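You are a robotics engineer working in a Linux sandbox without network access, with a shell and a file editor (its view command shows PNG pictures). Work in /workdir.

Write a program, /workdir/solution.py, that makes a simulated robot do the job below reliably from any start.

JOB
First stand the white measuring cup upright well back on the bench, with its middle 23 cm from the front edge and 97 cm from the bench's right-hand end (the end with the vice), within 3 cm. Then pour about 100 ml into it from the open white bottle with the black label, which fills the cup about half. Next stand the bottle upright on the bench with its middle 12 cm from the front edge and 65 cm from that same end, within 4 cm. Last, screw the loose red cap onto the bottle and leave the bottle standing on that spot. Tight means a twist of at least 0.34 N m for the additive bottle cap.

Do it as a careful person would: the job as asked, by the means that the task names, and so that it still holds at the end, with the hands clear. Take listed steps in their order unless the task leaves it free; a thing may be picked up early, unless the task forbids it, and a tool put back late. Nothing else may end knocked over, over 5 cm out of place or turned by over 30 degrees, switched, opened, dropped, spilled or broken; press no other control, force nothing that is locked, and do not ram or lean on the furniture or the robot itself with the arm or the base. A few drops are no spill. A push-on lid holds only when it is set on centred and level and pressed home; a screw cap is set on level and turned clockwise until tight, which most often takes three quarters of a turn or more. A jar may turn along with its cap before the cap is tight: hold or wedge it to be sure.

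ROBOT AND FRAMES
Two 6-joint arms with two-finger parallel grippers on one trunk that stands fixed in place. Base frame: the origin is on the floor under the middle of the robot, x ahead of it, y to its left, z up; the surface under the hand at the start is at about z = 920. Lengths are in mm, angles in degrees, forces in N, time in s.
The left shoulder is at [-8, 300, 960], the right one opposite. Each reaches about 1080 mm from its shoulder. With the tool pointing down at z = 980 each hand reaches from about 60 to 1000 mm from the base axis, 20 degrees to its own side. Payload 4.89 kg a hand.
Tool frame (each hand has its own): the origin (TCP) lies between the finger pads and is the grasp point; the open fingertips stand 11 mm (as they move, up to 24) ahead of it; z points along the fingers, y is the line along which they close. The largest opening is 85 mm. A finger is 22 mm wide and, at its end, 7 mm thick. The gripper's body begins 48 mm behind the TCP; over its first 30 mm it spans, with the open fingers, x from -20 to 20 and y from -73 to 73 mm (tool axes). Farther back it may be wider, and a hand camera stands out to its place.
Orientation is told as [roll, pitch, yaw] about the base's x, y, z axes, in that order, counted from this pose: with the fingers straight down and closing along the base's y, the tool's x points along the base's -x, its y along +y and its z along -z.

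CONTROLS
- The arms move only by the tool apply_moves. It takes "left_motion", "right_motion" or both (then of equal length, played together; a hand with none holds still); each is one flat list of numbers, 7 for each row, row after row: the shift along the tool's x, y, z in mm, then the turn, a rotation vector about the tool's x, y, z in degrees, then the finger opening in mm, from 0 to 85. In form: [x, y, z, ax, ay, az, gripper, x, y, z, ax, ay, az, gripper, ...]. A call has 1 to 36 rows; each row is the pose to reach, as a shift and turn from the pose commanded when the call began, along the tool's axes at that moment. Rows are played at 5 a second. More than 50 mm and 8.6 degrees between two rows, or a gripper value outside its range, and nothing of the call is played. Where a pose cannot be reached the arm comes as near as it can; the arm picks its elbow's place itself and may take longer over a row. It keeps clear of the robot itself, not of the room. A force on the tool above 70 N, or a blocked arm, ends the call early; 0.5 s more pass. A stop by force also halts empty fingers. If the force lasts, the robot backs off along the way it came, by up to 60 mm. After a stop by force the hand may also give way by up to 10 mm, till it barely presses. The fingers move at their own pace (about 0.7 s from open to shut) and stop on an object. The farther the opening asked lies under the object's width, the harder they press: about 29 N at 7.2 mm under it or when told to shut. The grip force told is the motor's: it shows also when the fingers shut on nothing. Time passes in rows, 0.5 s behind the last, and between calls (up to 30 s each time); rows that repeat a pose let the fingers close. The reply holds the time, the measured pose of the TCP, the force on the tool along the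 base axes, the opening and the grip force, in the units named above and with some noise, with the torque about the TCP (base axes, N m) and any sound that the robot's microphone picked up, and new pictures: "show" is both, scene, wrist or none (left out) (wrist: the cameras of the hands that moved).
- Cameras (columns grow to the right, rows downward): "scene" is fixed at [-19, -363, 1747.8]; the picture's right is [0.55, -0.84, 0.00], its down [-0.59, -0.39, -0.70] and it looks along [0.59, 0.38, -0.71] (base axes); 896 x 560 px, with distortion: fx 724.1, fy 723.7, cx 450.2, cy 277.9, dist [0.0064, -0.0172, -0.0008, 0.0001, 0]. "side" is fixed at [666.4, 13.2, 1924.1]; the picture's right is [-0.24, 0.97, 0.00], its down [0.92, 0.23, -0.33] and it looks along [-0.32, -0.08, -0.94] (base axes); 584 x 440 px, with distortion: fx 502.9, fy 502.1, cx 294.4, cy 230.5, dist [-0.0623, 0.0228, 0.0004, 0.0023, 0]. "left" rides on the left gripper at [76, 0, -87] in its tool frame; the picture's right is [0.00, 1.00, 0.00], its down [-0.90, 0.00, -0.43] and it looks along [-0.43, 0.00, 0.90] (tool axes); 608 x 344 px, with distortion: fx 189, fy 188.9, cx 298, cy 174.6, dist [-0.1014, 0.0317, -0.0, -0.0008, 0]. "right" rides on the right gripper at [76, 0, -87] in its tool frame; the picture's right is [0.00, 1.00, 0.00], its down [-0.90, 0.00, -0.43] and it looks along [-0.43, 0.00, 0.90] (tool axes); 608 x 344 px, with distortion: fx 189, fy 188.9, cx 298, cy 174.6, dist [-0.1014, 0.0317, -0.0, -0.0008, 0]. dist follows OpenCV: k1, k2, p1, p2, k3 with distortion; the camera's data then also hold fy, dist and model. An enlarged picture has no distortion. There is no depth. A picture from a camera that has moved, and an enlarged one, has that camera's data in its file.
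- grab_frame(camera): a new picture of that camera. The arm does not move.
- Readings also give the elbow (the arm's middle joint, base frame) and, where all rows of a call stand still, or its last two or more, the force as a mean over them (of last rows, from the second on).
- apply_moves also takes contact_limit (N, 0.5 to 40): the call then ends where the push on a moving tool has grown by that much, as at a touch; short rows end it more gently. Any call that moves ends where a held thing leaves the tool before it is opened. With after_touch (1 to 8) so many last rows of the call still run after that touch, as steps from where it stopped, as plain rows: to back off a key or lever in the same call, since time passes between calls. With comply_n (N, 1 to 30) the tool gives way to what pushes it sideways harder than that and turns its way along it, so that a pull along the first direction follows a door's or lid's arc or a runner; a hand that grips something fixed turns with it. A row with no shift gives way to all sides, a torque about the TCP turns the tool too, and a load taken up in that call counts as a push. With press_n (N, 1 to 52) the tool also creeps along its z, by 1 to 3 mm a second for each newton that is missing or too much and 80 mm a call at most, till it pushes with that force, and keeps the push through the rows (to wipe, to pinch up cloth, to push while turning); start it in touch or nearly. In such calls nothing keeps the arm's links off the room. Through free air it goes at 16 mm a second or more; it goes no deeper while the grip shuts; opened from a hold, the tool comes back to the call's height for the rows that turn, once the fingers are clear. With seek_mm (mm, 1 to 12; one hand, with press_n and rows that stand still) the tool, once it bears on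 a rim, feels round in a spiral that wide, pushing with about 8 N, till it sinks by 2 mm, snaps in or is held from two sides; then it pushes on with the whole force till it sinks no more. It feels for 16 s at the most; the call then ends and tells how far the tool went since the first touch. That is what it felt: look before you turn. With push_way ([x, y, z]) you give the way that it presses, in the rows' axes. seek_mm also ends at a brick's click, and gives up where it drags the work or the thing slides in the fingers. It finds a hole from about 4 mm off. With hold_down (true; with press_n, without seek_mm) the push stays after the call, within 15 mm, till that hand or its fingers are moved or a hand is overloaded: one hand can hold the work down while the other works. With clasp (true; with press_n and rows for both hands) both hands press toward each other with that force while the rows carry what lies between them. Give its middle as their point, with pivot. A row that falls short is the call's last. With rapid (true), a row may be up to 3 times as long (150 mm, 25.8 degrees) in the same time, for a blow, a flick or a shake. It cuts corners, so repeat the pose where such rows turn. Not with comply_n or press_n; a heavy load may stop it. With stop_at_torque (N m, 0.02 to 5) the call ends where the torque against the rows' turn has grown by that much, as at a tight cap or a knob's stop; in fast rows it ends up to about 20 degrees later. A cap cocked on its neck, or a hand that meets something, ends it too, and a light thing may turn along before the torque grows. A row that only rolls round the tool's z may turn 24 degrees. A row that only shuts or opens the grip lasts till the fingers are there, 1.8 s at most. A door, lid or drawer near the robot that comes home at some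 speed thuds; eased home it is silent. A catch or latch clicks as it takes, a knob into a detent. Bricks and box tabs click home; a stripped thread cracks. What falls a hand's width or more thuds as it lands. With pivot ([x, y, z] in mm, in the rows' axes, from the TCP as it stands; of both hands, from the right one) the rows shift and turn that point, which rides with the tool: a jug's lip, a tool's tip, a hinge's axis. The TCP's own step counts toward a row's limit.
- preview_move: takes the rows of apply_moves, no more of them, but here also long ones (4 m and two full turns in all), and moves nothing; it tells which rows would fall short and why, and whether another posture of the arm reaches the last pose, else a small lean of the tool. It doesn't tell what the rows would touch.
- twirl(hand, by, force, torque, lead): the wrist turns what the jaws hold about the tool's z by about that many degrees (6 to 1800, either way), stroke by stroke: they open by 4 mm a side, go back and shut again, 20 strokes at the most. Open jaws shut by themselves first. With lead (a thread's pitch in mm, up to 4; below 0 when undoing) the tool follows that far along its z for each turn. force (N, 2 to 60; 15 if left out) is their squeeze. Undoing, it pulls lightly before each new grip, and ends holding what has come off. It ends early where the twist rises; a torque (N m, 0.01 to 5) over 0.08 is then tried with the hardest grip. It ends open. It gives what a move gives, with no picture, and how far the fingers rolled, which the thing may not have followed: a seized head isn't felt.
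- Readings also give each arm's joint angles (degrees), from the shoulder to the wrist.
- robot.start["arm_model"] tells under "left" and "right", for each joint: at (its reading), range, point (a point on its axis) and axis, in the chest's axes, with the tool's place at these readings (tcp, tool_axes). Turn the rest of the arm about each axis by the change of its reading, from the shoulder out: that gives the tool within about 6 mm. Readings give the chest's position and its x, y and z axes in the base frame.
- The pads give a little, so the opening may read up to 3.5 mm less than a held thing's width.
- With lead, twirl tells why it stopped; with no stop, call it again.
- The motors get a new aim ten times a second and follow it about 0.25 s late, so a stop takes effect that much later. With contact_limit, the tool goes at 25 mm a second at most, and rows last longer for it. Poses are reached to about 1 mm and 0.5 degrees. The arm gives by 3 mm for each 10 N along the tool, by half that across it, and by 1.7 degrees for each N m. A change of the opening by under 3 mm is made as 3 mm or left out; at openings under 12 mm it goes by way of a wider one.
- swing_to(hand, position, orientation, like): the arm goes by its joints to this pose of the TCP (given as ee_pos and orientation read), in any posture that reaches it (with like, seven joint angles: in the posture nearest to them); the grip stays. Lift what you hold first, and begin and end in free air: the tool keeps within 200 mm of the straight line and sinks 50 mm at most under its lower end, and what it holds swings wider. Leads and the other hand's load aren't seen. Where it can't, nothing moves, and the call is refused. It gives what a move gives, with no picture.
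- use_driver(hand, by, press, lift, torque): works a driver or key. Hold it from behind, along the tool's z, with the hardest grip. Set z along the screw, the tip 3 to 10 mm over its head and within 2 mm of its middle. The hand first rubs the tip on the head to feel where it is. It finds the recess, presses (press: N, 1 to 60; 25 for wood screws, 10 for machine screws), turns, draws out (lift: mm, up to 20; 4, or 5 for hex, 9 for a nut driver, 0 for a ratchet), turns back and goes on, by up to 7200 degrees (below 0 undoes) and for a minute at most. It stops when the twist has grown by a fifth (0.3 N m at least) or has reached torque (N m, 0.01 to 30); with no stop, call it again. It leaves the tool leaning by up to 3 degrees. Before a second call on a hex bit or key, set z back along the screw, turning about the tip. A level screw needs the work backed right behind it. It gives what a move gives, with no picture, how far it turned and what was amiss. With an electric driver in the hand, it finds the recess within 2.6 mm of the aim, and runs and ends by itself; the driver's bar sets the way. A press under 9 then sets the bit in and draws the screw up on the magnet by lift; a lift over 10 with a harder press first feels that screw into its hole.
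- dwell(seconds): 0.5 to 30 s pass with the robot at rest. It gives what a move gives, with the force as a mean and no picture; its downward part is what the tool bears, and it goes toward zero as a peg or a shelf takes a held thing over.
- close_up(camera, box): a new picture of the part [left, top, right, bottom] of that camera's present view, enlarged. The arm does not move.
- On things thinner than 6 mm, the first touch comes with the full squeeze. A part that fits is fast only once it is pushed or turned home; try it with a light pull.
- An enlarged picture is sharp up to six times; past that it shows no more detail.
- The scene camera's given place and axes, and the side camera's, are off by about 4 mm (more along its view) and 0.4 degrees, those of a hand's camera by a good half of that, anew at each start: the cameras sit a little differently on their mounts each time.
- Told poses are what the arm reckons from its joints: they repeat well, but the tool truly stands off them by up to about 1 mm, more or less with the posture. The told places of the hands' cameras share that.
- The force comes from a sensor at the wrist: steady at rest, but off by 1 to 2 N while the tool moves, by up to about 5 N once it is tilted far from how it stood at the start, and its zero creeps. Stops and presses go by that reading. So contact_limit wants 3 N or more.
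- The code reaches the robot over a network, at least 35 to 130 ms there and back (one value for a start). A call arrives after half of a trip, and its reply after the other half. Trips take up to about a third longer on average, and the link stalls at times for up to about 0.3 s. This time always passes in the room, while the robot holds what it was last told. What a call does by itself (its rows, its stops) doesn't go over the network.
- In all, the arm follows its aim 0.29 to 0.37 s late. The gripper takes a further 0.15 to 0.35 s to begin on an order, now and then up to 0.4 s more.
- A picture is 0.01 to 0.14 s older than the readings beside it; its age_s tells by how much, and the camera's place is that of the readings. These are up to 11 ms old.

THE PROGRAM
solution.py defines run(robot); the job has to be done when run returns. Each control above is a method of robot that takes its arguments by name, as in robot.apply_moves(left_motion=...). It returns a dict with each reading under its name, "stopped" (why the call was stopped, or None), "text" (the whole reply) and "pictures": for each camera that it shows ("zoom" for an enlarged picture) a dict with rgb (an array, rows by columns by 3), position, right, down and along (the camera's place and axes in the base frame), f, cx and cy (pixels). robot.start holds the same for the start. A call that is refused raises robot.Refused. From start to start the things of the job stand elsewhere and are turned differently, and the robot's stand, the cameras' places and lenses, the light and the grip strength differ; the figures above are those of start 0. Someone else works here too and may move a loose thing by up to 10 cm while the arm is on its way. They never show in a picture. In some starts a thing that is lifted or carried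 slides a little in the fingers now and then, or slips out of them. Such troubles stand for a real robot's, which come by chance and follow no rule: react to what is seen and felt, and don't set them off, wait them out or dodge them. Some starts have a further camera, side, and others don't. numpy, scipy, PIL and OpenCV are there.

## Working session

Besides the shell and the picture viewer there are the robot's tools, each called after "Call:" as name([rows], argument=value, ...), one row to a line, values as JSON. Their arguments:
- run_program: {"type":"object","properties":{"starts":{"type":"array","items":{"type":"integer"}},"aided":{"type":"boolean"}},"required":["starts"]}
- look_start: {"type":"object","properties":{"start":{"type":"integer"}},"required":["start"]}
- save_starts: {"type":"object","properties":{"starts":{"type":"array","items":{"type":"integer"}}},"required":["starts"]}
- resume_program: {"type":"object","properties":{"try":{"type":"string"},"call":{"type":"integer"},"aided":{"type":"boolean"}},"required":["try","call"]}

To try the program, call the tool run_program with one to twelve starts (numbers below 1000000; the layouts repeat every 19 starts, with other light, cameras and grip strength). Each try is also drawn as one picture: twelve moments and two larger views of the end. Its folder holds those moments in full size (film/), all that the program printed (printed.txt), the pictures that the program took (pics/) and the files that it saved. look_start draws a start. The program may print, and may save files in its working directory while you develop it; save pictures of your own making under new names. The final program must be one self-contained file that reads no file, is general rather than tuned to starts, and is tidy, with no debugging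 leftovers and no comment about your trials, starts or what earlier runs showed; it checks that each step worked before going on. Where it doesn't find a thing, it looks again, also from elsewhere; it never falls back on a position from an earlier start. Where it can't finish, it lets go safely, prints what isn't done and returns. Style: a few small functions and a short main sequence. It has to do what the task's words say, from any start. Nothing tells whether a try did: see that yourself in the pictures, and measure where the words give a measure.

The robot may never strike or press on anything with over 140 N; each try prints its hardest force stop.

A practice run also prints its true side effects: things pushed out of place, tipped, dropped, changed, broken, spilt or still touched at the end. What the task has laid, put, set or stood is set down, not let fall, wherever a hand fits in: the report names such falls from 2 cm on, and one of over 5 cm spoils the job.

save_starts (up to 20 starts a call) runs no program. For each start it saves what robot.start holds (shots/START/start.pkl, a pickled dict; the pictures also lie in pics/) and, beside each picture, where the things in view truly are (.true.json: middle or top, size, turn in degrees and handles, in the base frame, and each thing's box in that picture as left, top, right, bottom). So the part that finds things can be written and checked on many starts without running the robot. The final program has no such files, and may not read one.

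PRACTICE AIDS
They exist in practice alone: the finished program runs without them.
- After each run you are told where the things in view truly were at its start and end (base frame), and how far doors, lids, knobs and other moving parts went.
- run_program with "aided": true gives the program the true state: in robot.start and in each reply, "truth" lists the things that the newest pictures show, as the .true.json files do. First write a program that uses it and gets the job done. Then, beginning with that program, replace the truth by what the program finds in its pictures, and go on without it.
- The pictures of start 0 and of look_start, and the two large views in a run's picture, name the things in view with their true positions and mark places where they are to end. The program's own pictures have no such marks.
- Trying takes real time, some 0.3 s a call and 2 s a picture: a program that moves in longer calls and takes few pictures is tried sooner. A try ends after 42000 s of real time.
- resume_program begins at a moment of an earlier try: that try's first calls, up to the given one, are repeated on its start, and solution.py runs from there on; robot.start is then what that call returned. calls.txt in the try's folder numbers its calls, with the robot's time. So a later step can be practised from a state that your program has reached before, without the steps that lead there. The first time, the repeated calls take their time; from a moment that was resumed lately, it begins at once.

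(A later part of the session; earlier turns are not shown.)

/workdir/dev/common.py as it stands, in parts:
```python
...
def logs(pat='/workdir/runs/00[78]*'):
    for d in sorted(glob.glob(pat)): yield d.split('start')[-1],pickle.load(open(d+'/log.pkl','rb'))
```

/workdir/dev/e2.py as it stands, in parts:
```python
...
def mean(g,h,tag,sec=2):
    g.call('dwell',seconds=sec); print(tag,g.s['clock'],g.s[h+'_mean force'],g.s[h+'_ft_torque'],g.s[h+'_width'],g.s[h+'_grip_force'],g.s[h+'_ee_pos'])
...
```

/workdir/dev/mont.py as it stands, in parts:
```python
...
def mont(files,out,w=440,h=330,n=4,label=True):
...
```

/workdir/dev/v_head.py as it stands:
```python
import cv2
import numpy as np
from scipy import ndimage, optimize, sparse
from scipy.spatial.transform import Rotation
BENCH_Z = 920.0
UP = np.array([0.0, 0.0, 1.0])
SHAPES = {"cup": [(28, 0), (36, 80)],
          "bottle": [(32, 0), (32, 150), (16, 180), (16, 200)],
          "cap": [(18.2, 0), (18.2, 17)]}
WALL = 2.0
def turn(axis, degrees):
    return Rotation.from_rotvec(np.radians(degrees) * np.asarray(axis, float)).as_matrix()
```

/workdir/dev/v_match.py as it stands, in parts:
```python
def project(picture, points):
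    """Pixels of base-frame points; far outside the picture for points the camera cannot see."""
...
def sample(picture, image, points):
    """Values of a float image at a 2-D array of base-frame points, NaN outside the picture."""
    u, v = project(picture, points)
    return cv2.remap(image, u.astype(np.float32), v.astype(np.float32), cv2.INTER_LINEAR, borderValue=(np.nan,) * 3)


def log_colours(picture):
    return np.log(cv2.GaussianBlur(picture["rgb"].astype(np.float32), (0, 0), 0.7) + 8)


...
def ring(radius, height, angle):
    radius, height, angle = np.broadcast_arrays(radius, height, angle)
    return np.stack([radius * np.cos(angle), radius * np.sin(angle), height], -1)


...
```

```bash
cd /workdir; cat dev/e2.py; echo ------; cat dev/e3.py; echo ------; cat dev/lev0.py; echo -----; cat dev/mont.py
```

```text
def pourpose(cup,th,h=0,H=100):
    t=np.radians(th); R=level(h)@rot([0,0,1],-th); side=rot(UP,h)@[0,1,0]
    z=max(200*np.cos(t)+16*np.sin(t)+25, 80+min(100,(22+26*np.cos(t))/max(np.sin(t),.1)))
    lip=np.array([cup[0],cup[1],920+z])+side*np.interp(th,[0,50],[-90,-10])
    return lip-R@[200-H,-16,0],R
def mean(g,h,tag,sec=2):
    g.call('dwell',seconds=sec); print(tag,g.s['clock'],g.s[h+'_mean force'],g.s[h+'_ft_torque'],g.s[h+'_width'],g.s[h+'_grip_force'],g.s[h+'_ee_pos'])
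def run(robot):
    g=Rig(robot)
    cup=np.array(tr(g.s,'measuring cup')['centre']); bot=np.array(tr(g.s,'additive bottle')['centre'])
    g.move('left',[cup[0],cup[1],1080],down(0)); g.pic('left')
    g.move('left',[cup[0],cup[1],980],down(0),speed=80); g.show('left'); mean(g,'left','empty')
    for w in (76,72,69,66):
        g.jaws('left',w); g.show('left',w)
    g.pic('left')
    g.move('left',[cup[0],cup[1],1005],speed=50); mean(g,'left','cup'); g.pic('left')
    g.move('left',[610,200,1005],speed=100)
    g.move('left',[610,200,975],contact_limit=4); g.show('left','down')
    g.jaws('left',85); g.move('left',[610,200,1150]); g.pic('left'); print(g.s['truth'])
    g.move('left',[610+46,320,1100],down(0)); g.zoom('left',np.array([610,200,980]),70)
    g.move('right',[450,-250,1250]); g.swing('right',[450,-200,1250],level(10),True)
    R=level(10); z=R[:,2]
    g.move('right',[*(bot-100*z)[:2],1250],R); g.move('right',[*(bot-100*z)[:2],1020],R); g.pic('right')
    g.move('right',[*bot[:2],1020],R,speed=60); mean(g,'right','empty');mean(g,'right','empty',5); g.pic('right')
    g.jaws('right',0,4); g.show('right')
    g.move('right',[*bot[:2],1045],R,speed=50); mean(g,'right','full');mean(g,'right','full',5); g.pic('right')
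    cup=np.array([610,200,960.])
    g.move('right',*pourpose(cup,0,10),speed=80); mean(g,'right','full')
    g.rows('right',[pourpose(cup,t,10) for t in np.arange(2,51,2.)]); g.pic('right')
    for th in range(50,96,2):
        g.rows('right',[pourpose(cup,t,10) for t in (th-1,th)])
        mean(g,'right',th,2); 
        if th>=60 or th==50: g.zoom('left',np.array([610,200,990]),70)
    g.pic('right'); print(g.s['text']); print(g.s['truth'])
    g.rows('right',[pourpose(cup,t,10) for t in np.arange(92,49,-2.)]); mean(g,'right',50,5); g.zoom('left',np.array([610,200,990]),70)
    g.rows('right',[pourpose(cup,t,10) for t in np.arange(48,-1,-2.)]); mean(g,'right',0,5)
------
def run(robot):
    g=Rig(robot)
    bot=np.array(tr(g.s,'additive bottle')['centre']); cap=np.array(tr(g.s,'additive bottle cap')['centre'])
    g.move('left',[450,300,1300],speed=240); g.move('right',[450,-300,1300],speed=240); stamp(g,'moved')
    g.swing('right',[450,-250,1300],level(0),True); stamp(g,'swing')
    R=level(0); z=R[:,2]
    g.move('right',[*(bot-90*z)[:2],1250],R,speed=240); g.move('right',[*(bot-90*z)[:2],1020],R,speed=240)
    g.move('right',[*bot[:2],1020],R,speed=100); g.jaws('right',0,2); g.show('right'); stamp(g,'grasp')
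    g.move('right',[*bot[:2],1045],R,speed=50); stamp(g,'lift')
    g.move('right',[500,-120,1045],R,speed=80); stamp(g,'carry')
    g.move('right',[500,-120,1012],R,contact_limit=5); g.show('right'); print(extra(g.s)); stamp(g,'down')
    g.jaws('right',85); g.move('right',[410,-120,1022],R); g.move('right',[410,-200,1300],R,speed=240);stamp(g,'away')
    g.swing('right',[450,-350,1300],down(0),False); stamp(g,'swing')
    g.swing('left',[450,200,1300],level(-45),True); g.show('left');stamp(g,'swing')
    g.pic('right'); bot=np.array([500,-120,1020.]); stamp(g,'pic')
    R=level(-45); z=R[:,2]
    g.move('left',[*(bot-90*z)[:2],1250],R,speed=240); g.move('left',[*(bot-90*z)[:2],1010],R,speed=240); g.pic('left')
    g.move('left',[*bot[:2],1010],R,speed=100); g.jaws('left',0,2); g.show('left'); stamp(g,'hold')
    g.grip['right']=60
    g.move('right',[*cap[:2],1200],down(0),speed=240); g.move('right',[*cap[:2],1000],down(0),speed=240); g.zoom('right',cap,45)
    g.move('right',[*cap[:2],944],down(0),speed=80); g.show('right'); g.jaws('right',0); g.show('right'); g.pic('right'); stamp(g,'cap')
    g.move('right',[*cap[:2],1180],down(0),speed=120); g.pic('right')
    g.move('right',[*bot[:2],1180],down(0),speed=120); g.zoom('right',np.array([500,-120,1140.]),50); g.zoom('left',np.array([500,-120,1130.]),45)
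    g.move('right',[*bot[:2],1152],down(0),speed=60); g.show('right'); g.zoom('left',np.array([500,-120,1120.]),40); stamp(g,'over')
    g.move('right',[*bot[:2],1122],down(0),contact_limit=5,speed=15); g.show('right'); g.show('left'); print(extra(g.s)); g.zoom('left',np.array([500,-120,1120.]),40); stamp(g,'on')
    for i in range(4):
        g.call('twirl',hand='right',by=180,force=20,torque=0.5,lead=3); g.show('right'); print(extra(g.s)); g.zoom('left',np.array([500,-120,1120.]),40); stamp(g,'twirl')
        print(tr(g.call('grab_frame',camera='left'),'additive bottle cap'))
------
from common import *
import glob
from scipy.optimize import minimize
from scipy.ndimage import map_coordinates, gaussian_filter
def samp(im,uv): return map_coordinates(im,[uv[...,1],uv[...,0]],order=1,mode='nearest')
def circ(c,r,z,a): 
    r,z,a=np.broadcast_arrays(r,z,a); return np.stack([c[0]+r*np.cos(a),c[1]+r*np.sin(a),z],-1)
def rim(p,c0):
    im=gaussian_filter(np.log(p['rgb'][...,2]+10.),.7); a=np.arange(0,6.28,.05)
    def sc(c): 
        v=[samp(im,project(p,circ(c,r,c[2],a))) for r in (32.6,34.9,37.2)]
        return -np.mean(np.tanh(4*(v[1]-v[0]))+np.tanh(2*(v[1]-v[2])))
    best=min(([c0[0]+i,c0[1]+j,1000] for i in range(-8,9) for j in range(-8,9)),key=sc)
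    r=minimize(sc,best,method='Nelder-Mead',options=dict(initial_simplex=np.array(best)+np.vstack([np.zeros(3),np.eye(3)])))
    return r.x,r.fun
if __name__=='__main__':
  outs=[];outs2=[];ref=None
  for f in sorted(glob.glob('../runs/004_start1/pics/*_zoom.png'))[-12:]:
    p=loadpic(f); c,s=rim(p,(609,200)); print(f[-12:],c,s)
    a0=np.arctan2(*(c[:2]-p['position'][:2])[::-1])
    H,A=np.meshgrid(np.arange(80,0,-.25),a0+np.radians(np.arange(-70,70,.5)),indexing='ij')
    uv=project(p,circ(c,26+8*(H-2)/78,c[2]-80+H,A)).astype(np.float32)
    u=cv2.remap(p['rgb'],uv[...,0],uv[...,1],cv2.INTER_LINEAR)
    for z in range(0,80,10): cv2.line(u,(0,(80-z)*4),(10,(80-z)*4),(0,255,0))
    outs.append(u)
  cv2.imwrite('../pics/o.png',np.clip(1.4*np.vstack([np.hstack(outs[:6]),np.hstack(outs[6:])])[:,:,::-1],0,255))
-----
import sys,cv2,numpy as np
def mont(files,out,w=440,h=330,n=4,label=True):
    ims=[]
    for f in files:
        im=cv2.imread(f) if isinstance(f,str) else f
        s=min(w/im.shape[1],h/im.shape[0]); im=cv2.resize(im,None,fx=s,fy=s,interpolation=cv2.INTER_AREA if s<1 else cv2.INTER_CUBIC)
        c=np.zeros((h,w,3),np.uint8); c[:im.shape[0],:im.shape[1]]=im[:h,:w]
        if isinstance(f,str) and label: cv2.putText(c,f.split('/')[-1][:-4],(3,14),0,.5,(0,255,0),1)
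        ims.append(c)
    while len(ims)%n: ims.append(np.zeros_like(ims[0]))
    cv2.imwrite(out,np.vstack([np.hstack(ims[i:i+n]) for i in range(0,len(ims),n)]))
if __name__=='__main__':
    mont(sys.argv[4:],'/workdir/pics/m.png',*map(int,sys.argv[1:4]))
```

```bash
cd /workdir/dev; cat > t_o.py <<'E'
from common import *
from mont import mont
ims=[]
for k,(st,L) in enumerate(logs()):
    if k%2: continue
    for e in L:
        if e['tag']=='B' and e['cam']=='right':
            ims.append(e['pic']['rgb'][:,:,::-1].copy())
            print(st,L[-1]['W'].get('corner'))
mont(ims,'../pics/m.png',608,344,3)
E
python3 t_o.py
```

```text
20 [ 380. -770.]
27 [ 380. -770.]
21 [ 380. -770.]
24 [ 380. -770.]
29 [ 380. -820.]
33 [ 380. -820.]
35 [ 380. -770.]
37 [ 380. -770.]
```

View /workdir/pics/m.png

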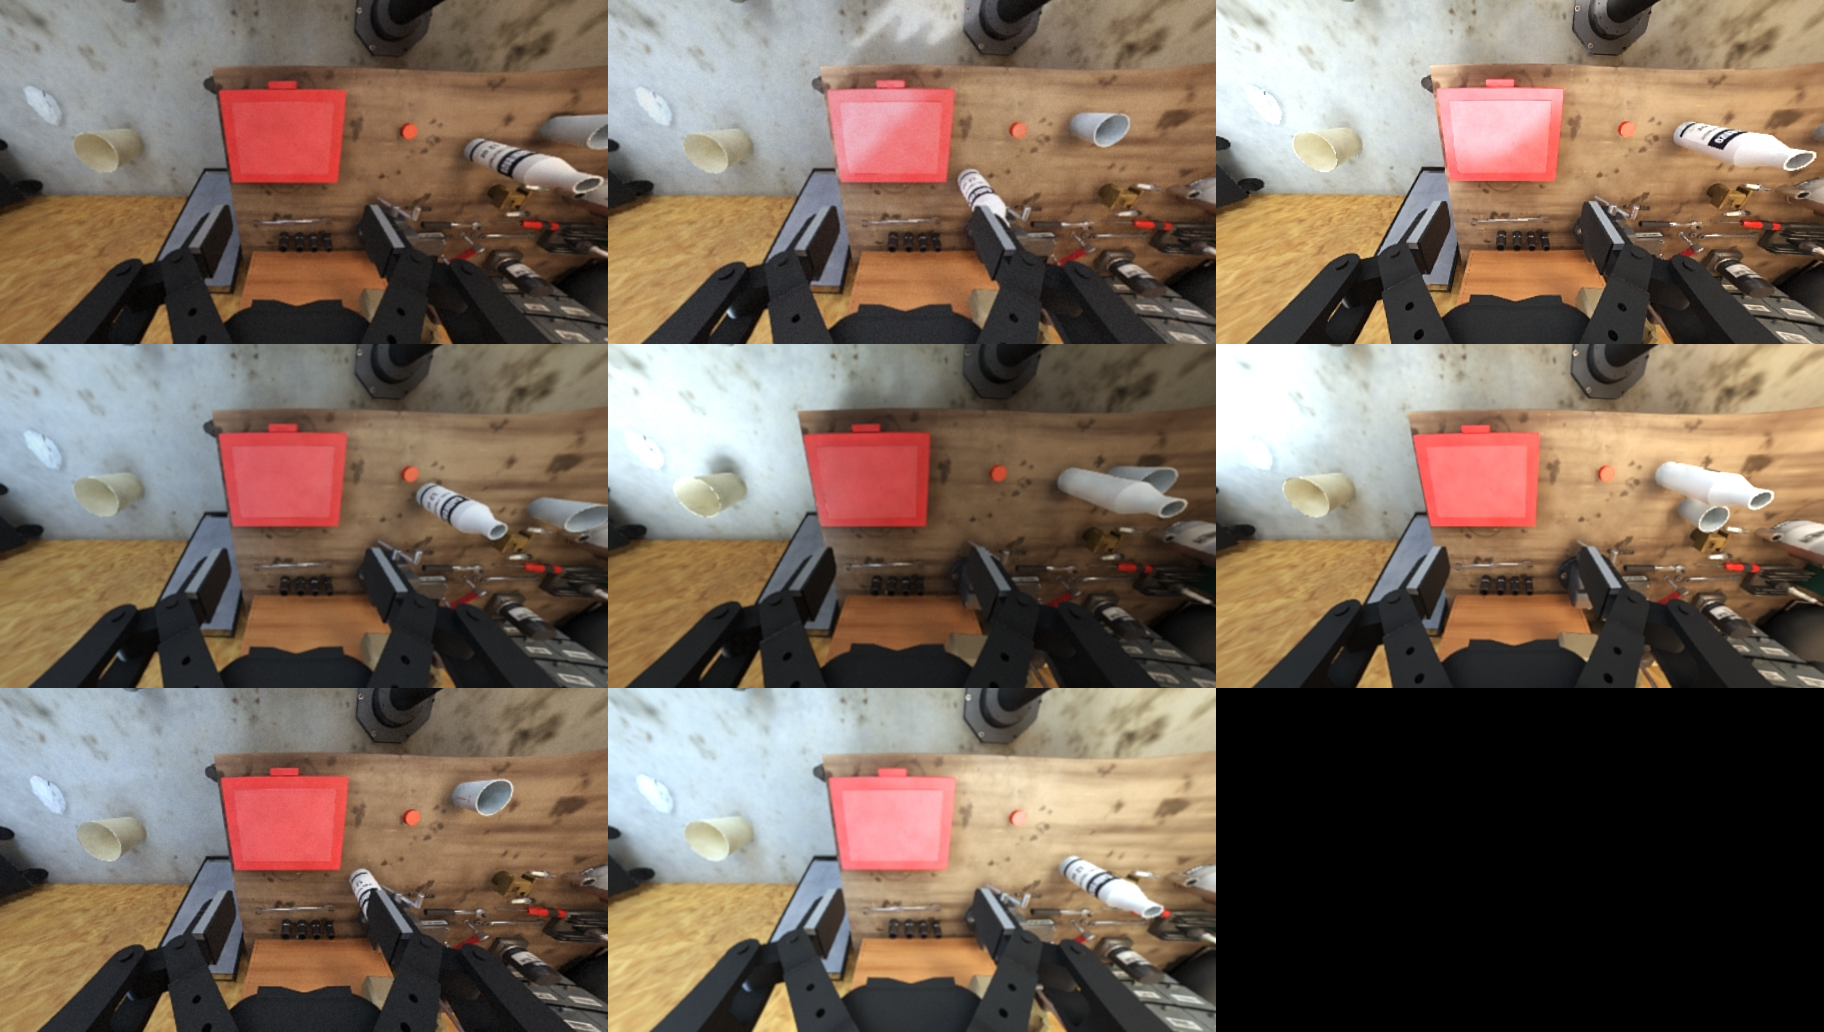

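```bash
cd /workdir/dev; cat > v_bench.py <<'E'
def bench_edges(picture, xs, ys):
    """Steps from the cool floor to the warm wood across x and across y, on a grid in the bench's plane."""
    red, _, blue = cv2.split(log_colours(picture))
    x, y = np.meshgrid(xs, ys, indexing="ij")
    warmth = np.minimum(sample(picture, red - blue, np.stack([x, y, np.full(x.shape, BENCH_Z)], -1)), 0.55)
    return [np.nan_to_num(np.tanh(5 * (np.roll(warmth, -3, axis) - np.roll(warmth, 3, axis)))) for axis in (0, 1)]


def peak(scores, places):
    """The middle of the highest hump of scores."""
    weights = np.maximum(scores - 0.7 * scores.max(), 1e-9) * (np.abs(places - places[np.argmax(scores)]) < 10)
    return np.average(places, weights=weights)


def front_edge(picture, y):
    """The x of the bench's front edge about this y, and how clearly it shows."""
    xs = np.arange(200.0, 640.0, 1.5)
    scores = bench_edges(picture, xs, np.arange(y - 120, y + 120, 1.5))[0].mean(1)
    return peak(scores, xs), scores.max()


def right_end(picture, front):
    """The y at which the wood ends to the right, just behind the front edge, and how clearly it shows."""
    ys = np.arange(-1100.0, -450.0, 1.5)
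    across_x, across_y = bench_edges(picture, front + np.arange(-6, 40, 1.5), ys)
    edge = across_x[3:6].mean(0)
    ends = np.convolve(edge, np.r_[np.ones(60), -np.ones(60)] / 60, "same")
    scores = across_y[8:].mean(0) * np.maximum(ends, 0)
    return peak(scores, ys), scores.max()
E
cat > t_bench.py <<'E'
from common import *
exec(open('v_head.py').read()); exec(open('v_match.py').read()); exec(open('v_bench.py').read())
for st,L in logs():
    corner=L[-1]['W'].get('corner',np.array([380,-770]))
    P={(e['tag'],e['cam']):e['pic'] for e in L}
    x,s=front_edge(P['B','right'],-580); y,s2=right_end(P['B','right'],x)
    x2,s3=front_edge(P['A','left'],170); x3,s4=front_edge(P['B','left'],300);x4,s5=front_edge(P['A','right'],-230)
    print(st,corner,'%.1f %.2f | %.1f %.2f | %.1f %.2f | %.1f %.2f | %.1f %.2f'%(x-corner[0],s,y-corner[1],s2,x2-corner[0],s3,x3-corner[0],s4,x4-corner[0],s5))
E
python3 t_bench.py
```

```text
20 [ 380. -770.] 1.2 0.92 | -2.7 0.77 | -1.1 0.73 | -0.2 0.77 | -0.5 0.81
22 [ 380. -770.] -2.1 0.92 | -2.9 0.78 | -2.4 0.69 | -1.5 0.78 | -3.1 0.81
27 [ 380. -770.] -0.5 0.85 | -3.5 0.62 | -2.9 0.75 | -3.7 0.58 | -2.8 0.73
30 [ 430. -820.] -6.6 0.58 | -0.3 0.55 | 0.6 0.30 | -2.8 0.52 | -3.9 0.52
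21 [ 380. -770.] -2.2 0.93 | 1.8 0.65 | -1.6 0.72 | -1.0 0.70 | -3.7 0.67
23 [ 380. -770.] -4.4 0.92 | -0.9 0.77 | -5.1 0.67 | -5.3 0.61 | -5.9 0.71
24 [ 380. -770.] -1.4 0.89 | -4.4 0.77 | -3.7 0.67 | -1.9 0.65 | -4.5 0.74
26 [ 380. -770.] 1.3 0.91 | 1.0 0.77 | -3.7 0.57 | -1.6 0.63 | -1.2 0.67
29 [ 380. -820.] -1.3 0.91 | -1.7 0.89 | -5.4 0.72 | -5.9 0.65 | -2.1 0.86
32 [ 430. -820.] 0.4 0.54 | -2.1 0.55 | 1.2 0.50 | -1.7 0.61 | 3.1 0.59
33 [ 380. -820.] 0.5 0.90 | 0.9 0.82 | -2.2 0.57 | -3.1 0.66 | -1.5 0.73
34 [ 380. -770.] 0.2 0.88 | 0.4 0.77 | 2.4 0.73 | 3.2 0.67 | -1.4 0.79
35 [ 380. -770.] -1.7 0.91 | 1.4 0.85 | -3.0 0.70 | -1.6 0.75 | -3.5 0.70
36 [ 380. -770.] -3.7 0.92 | -0.8 0.85 | -0.3 0.61 | 1.0 0.61 | -5.7 0.73
37 [ 380. -770.] -0.7 0.87 | 3.4 0.74 | -3.4 0.57 | -0.9 0.50 | -2.1 0.61
38 [ 380. -770.] -1.4 0.93 | 1.6 0.84 | -3.2 0.67 | -1.4 0.71 | -1.8 0.78
```

```bash
cd /workdir/dev; cat > t_o.py <<'E'
from common import *
from mont import mont
exec(open('v_head.py').read()); exec(open('v_match.py').read())
ims=[]
for k,(st,L) in enumerate(logs()):
    if k%2: continue
    for tag in ('capzoom','capheld','on'):
      for e in L:
        if e['tag']==tag:
            p=e['pic']; im=p['rgb'][:,:,::-1].copy()
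            c=e['W']['cap']
            if tag=='capzoom':
              for z in (-9,9):
                u,v=project(p,c+ring(18.5,z,np.arange(0,6.28,.26)))
                for a,b in zip(u,v): cv2.circle(im,(int(round(a)),int(round(b))),1,(0,255,0),-1)
            if tag=='on':
                u,v=project(p,c[None]); u=int(u[0]); v=int(v[0]); im=im[max(0,v-30):v+100,u-115:u+115]
            ims.append(im); break
mont(ims,'../pics/m.png',330,187,6)
E
python3 t_o.py
```

```text
(no output)
```

View /workdir/pics/m.png

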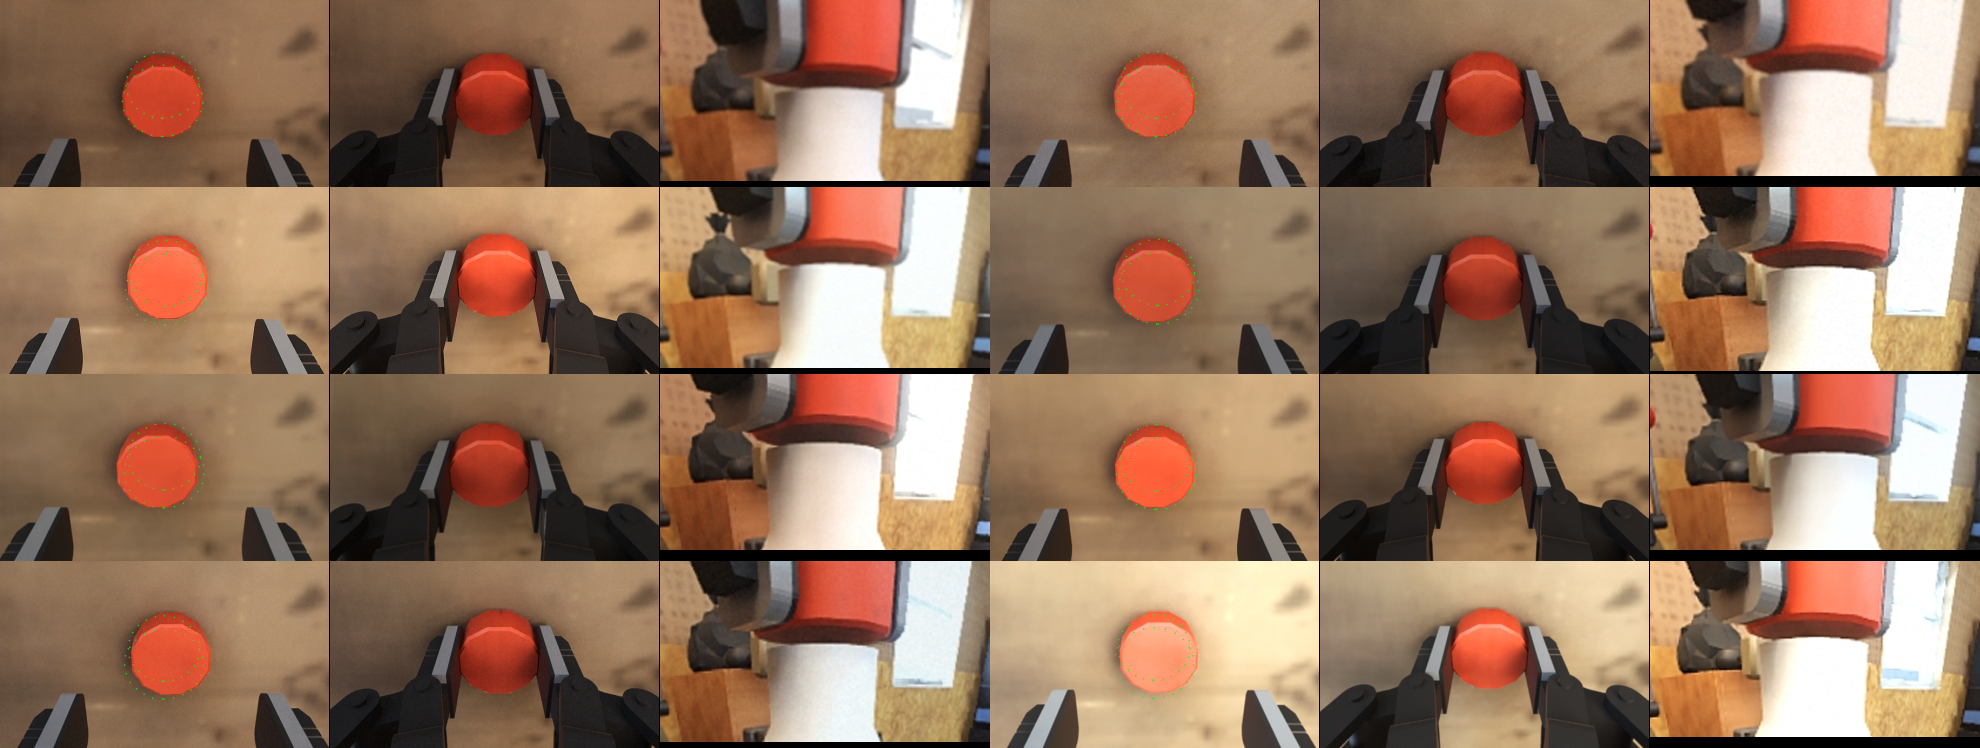

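```bash
cd /workdir/dev; cat > t_o.py <<'E'
from common import *
from mont import mont
ims=[]
for k,(st,L) in enumerate(logs()):
    if st not in('21','23','35','37'): continue
    E=[e for e in L if e['tag'] in('botheld','botcarry')]
    for e in E:
        t=[t for t in e['truth'] if t['name']=='additive bottle'][0]
        print(st,e['tag'],e['s']['clock'],np.array(t['centre'])-e['s']['right_ee_pos'],t['tilt'],e['s']['right_ee_pos'],e['s']['right_ft_force'],e['s']['right_ft_torque'])
    for e in (E[0],E[2],E[-1]): ims.append(e['pic']['rgb'][:,:,::-1].copy())
mont(ims,'../pics/m.png',500,283,3)
E
python3 t_o.py
```

```text
21 botheld 46.2 [0.  0.  0.6] 0 [529.0, -128.0, 1019.4] [1.5, 2.0, -3.8] [0.01, -0.57, -0.22]
21 botcarry 47.4 [0.3 0.1 1. ] 1 [528.7, -128.1, 1045.0] [2.0, 1.8, -6.7] [0.01, -0.6, -0.18]
21 botcarry 48.5 [0.3 0.1 0.7] 0 [528.7, -128.1, 1045.3] [1.8, 2.0, -6.5] [0.03, -0.55, -0.21]
21 botcarry 52.3 [  0.4  -0.4 -25.2] 1 [589.6, 94.4, 1045.2] [1.7, 0.1, -0.7] [-0.07, -0.68, -0.22]
21 botcarry 56.1 [  0.1  -0.5 -24.3] 1 [500.9, -120.5, 1045.3] [2.2, 3.0, -4.3] [0.14, -0.57, -0.25]
23 botheld 48.0 [0.4 0.3 0.1] 0 [567.6, -224.3, 1019.9] [1.4, 1.0, -0.3] [0.02, 0.21, -0.13]
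23 botcarry 49.2 [-0.2  0.5  0. ] 0 [568.2, -223.5, 1045.0] [1.7, 0.3, -3.9] [0.01, 0.03, -0.06]
23 botcarry 50.2 [1.  0.6 0.4] 1 [568.0, -223.6, 1045.6] [1.3, 0.5, -4.2] [0.0, 0.01, -0.09]
23 botcarry 55.0 [-1.   0.1 -8.1] 3 [590.0, 93.9, 1046.1] [1.2, 0.2, -5.3] [-0.01, 0.12, -0.02]
23 botcarry 58.8 [ -2.3  -0.3 -15.7] 5 [500.3, -120.7, 1044.7] [2.3, 1.4, -3.5] [0.0, 0.1, -0.22]
35 botheld 51.7 [ 0.  -0.4 -0.3] 0 [701.0, -401.6, 1020.3] [-2.3, -3.0, -0.4] [0.06, -0.05, 0.47]
35 botcarry 52.9 [ 0.1 -0.1 -0.3] 0 [700.9, -401.9, 1045.3] [-1.0, -3.1, -3.1] [0.1, -0.12, 0.47]
35 botcarry 55.5 [ 0.3 -0.6 -0.4] 0 [570.7, -402.4, 1045.4] [-0.1, -3.0, -3.9] [0.09, -0.23, 0.48]
35 botcarry 62.7 [ 0.3 -0.2  0. ] 0 [588.7, 94.2, 1044.0] [-0.4, -3.6, -2.9] [0.09, -0.13, 0.56]
35 botcarry 66.5 [-0.4 -1.1 -6.3] 2 [500.4, -119.9, 1045.3] [-0.1, -3.3, -2.8] [0.08, -0.08, 0.5]
37 botheld 45.4 [-0.5 -0.1 -0.7] 0 [660.5, -94.9, 1020.7] [-3.5, 1.0, -0.3] [0.14, -0.1, -0.17]
37 botcarry 46.6 [  2.3  -0.5 -25.9] 0 [659.7, -94.5, 1045.9] [-3.0, 0.5, -1.3] [0.11, -0.17, -0.16]
37 botcarry 48.8 [  2.8   0.  -26. ] 0 [571.2, -95.0, 1046.0] [-0.3, 0.4, 5.3] [0.09, -0.15, -0.1]
37 botcarry 52.0 [  2.2  -0.4 -26. ] 0 [588.8, 93.4, 1046.0] [-3.1, -2.5, 6.6] [0.07, -0.28, -0.13]
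37 botcarry 55.8 [  2.4   0.3 -25.5] 0 [500.6, -119.3, 1045.5] [-2.5, 3.6, 5.8] [0.12, -0.09, -0.26]
```

View /workdir/pics/m.png

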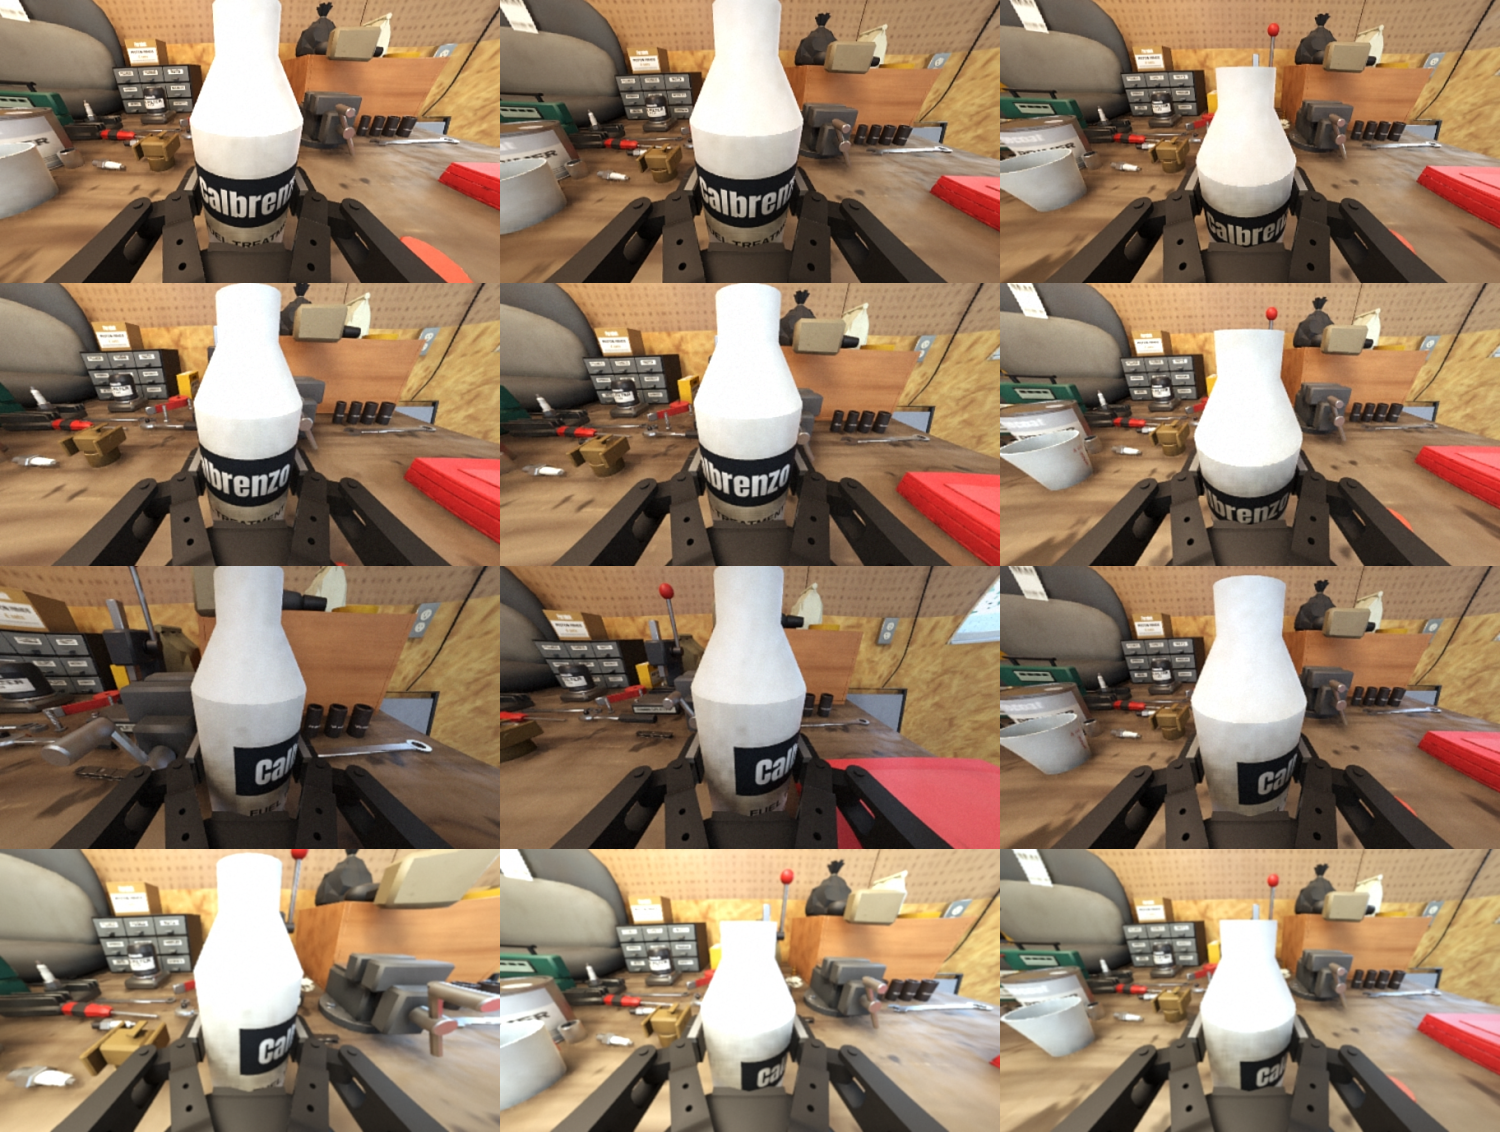

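```bash
cd /workdir; ls runs/004_start1/pics | grep zoom.png | tail -14; python3 dev/mont.py 456 258 4 $(ls runs/004_start1/pics/*_zoom.png | tail -12)
```

```text
082_zoom.png
086_zoom.png
089_zoom.png
093_zoom.png
096_zoom.png
100_zoom.png
103_zoom.png
107_zoom.png
110_zoom.png
114_zoom.png
117_zoom.png
120_zoom.png
124_zoom.png
129_zoom.png
```

View /workdir/pics/m.png

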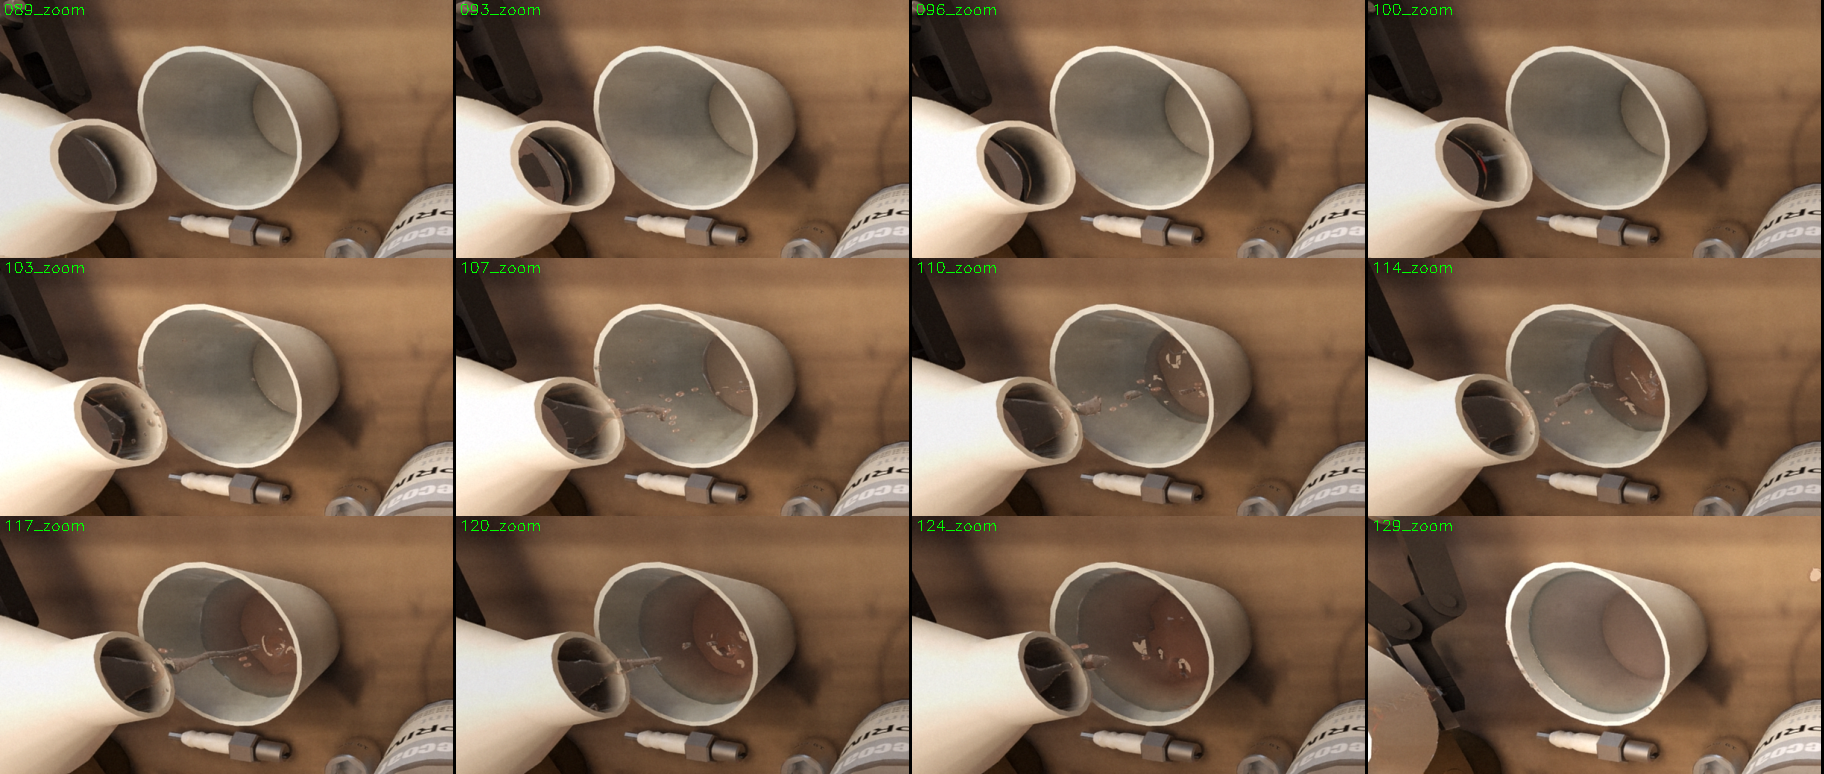

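```bash
cd /workdir; grep -i -h "roll\|stroke" runs/005_start1/printed.txt | cut -c1-600; tail -12 runs/005_start1/calls.txt | cut -c1-200; cd dev; python3 - <<'E'
from common import *
for st,L in logs():
    a=[e for e in L if e['tag']=='botat'][0]['s']; b=[e for e in L if e['tag']=='botcarry'][0]['s']
    print(st, round(a['right_ft_force'][2]-b['right_ft_force'][2],1),end=' | ')
print(list(a))
E
```

```text
fingers rolled: 180.0 | strokes: 3
fingers rolled: 78.0 | strokes: 3 | stopped: the twist at the wrist rose to the torque asked for
fingers rolled: 0.0 | strokes: 2 | stopped: the twist at the wrist rose to the torque asked for
fingers rolled: 0.0 | strokes: 2 | stopped: the twist at the wrist rose to the torque asked for
37 76.7 s twirl
38 76.8 s close_up
39 76.8 s grab_frame
40 92.7 s twirl
41 92.8 s close_up
42 92.8 s grab_frame
43 105.9 s twirl
44 106.0 s close_up
45 106.0 s grab_frame
46 119.7 s twirl
47 119.8 s close_up
48 119.9 s grab_frame
20 2.2 | 22 3.2 | 27 2.8 | 30 2.8 | 21 2.5 | 23 3.3 | 24 2.8 | 26 2.8 | 29 2.8 | 32 3.1 | 33 2.6 | 34 2.6 | 35 2.1 | 36 3.7 | 37 0.7 | 38 3.1 | ['clock', 'left_ee_pos', 'left_orientation', 'left_ft_force', 'left_ft_torque', 'left_width', 'left_grip_force', 'left_joint angles', 'left_elbow', 'right_ee_pos', 'right_orientation', 'right_ft_force', 'right_ft_torque', 'right_width', 'right_grip_force', 'right_joint angles', 'right_elbow']
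```

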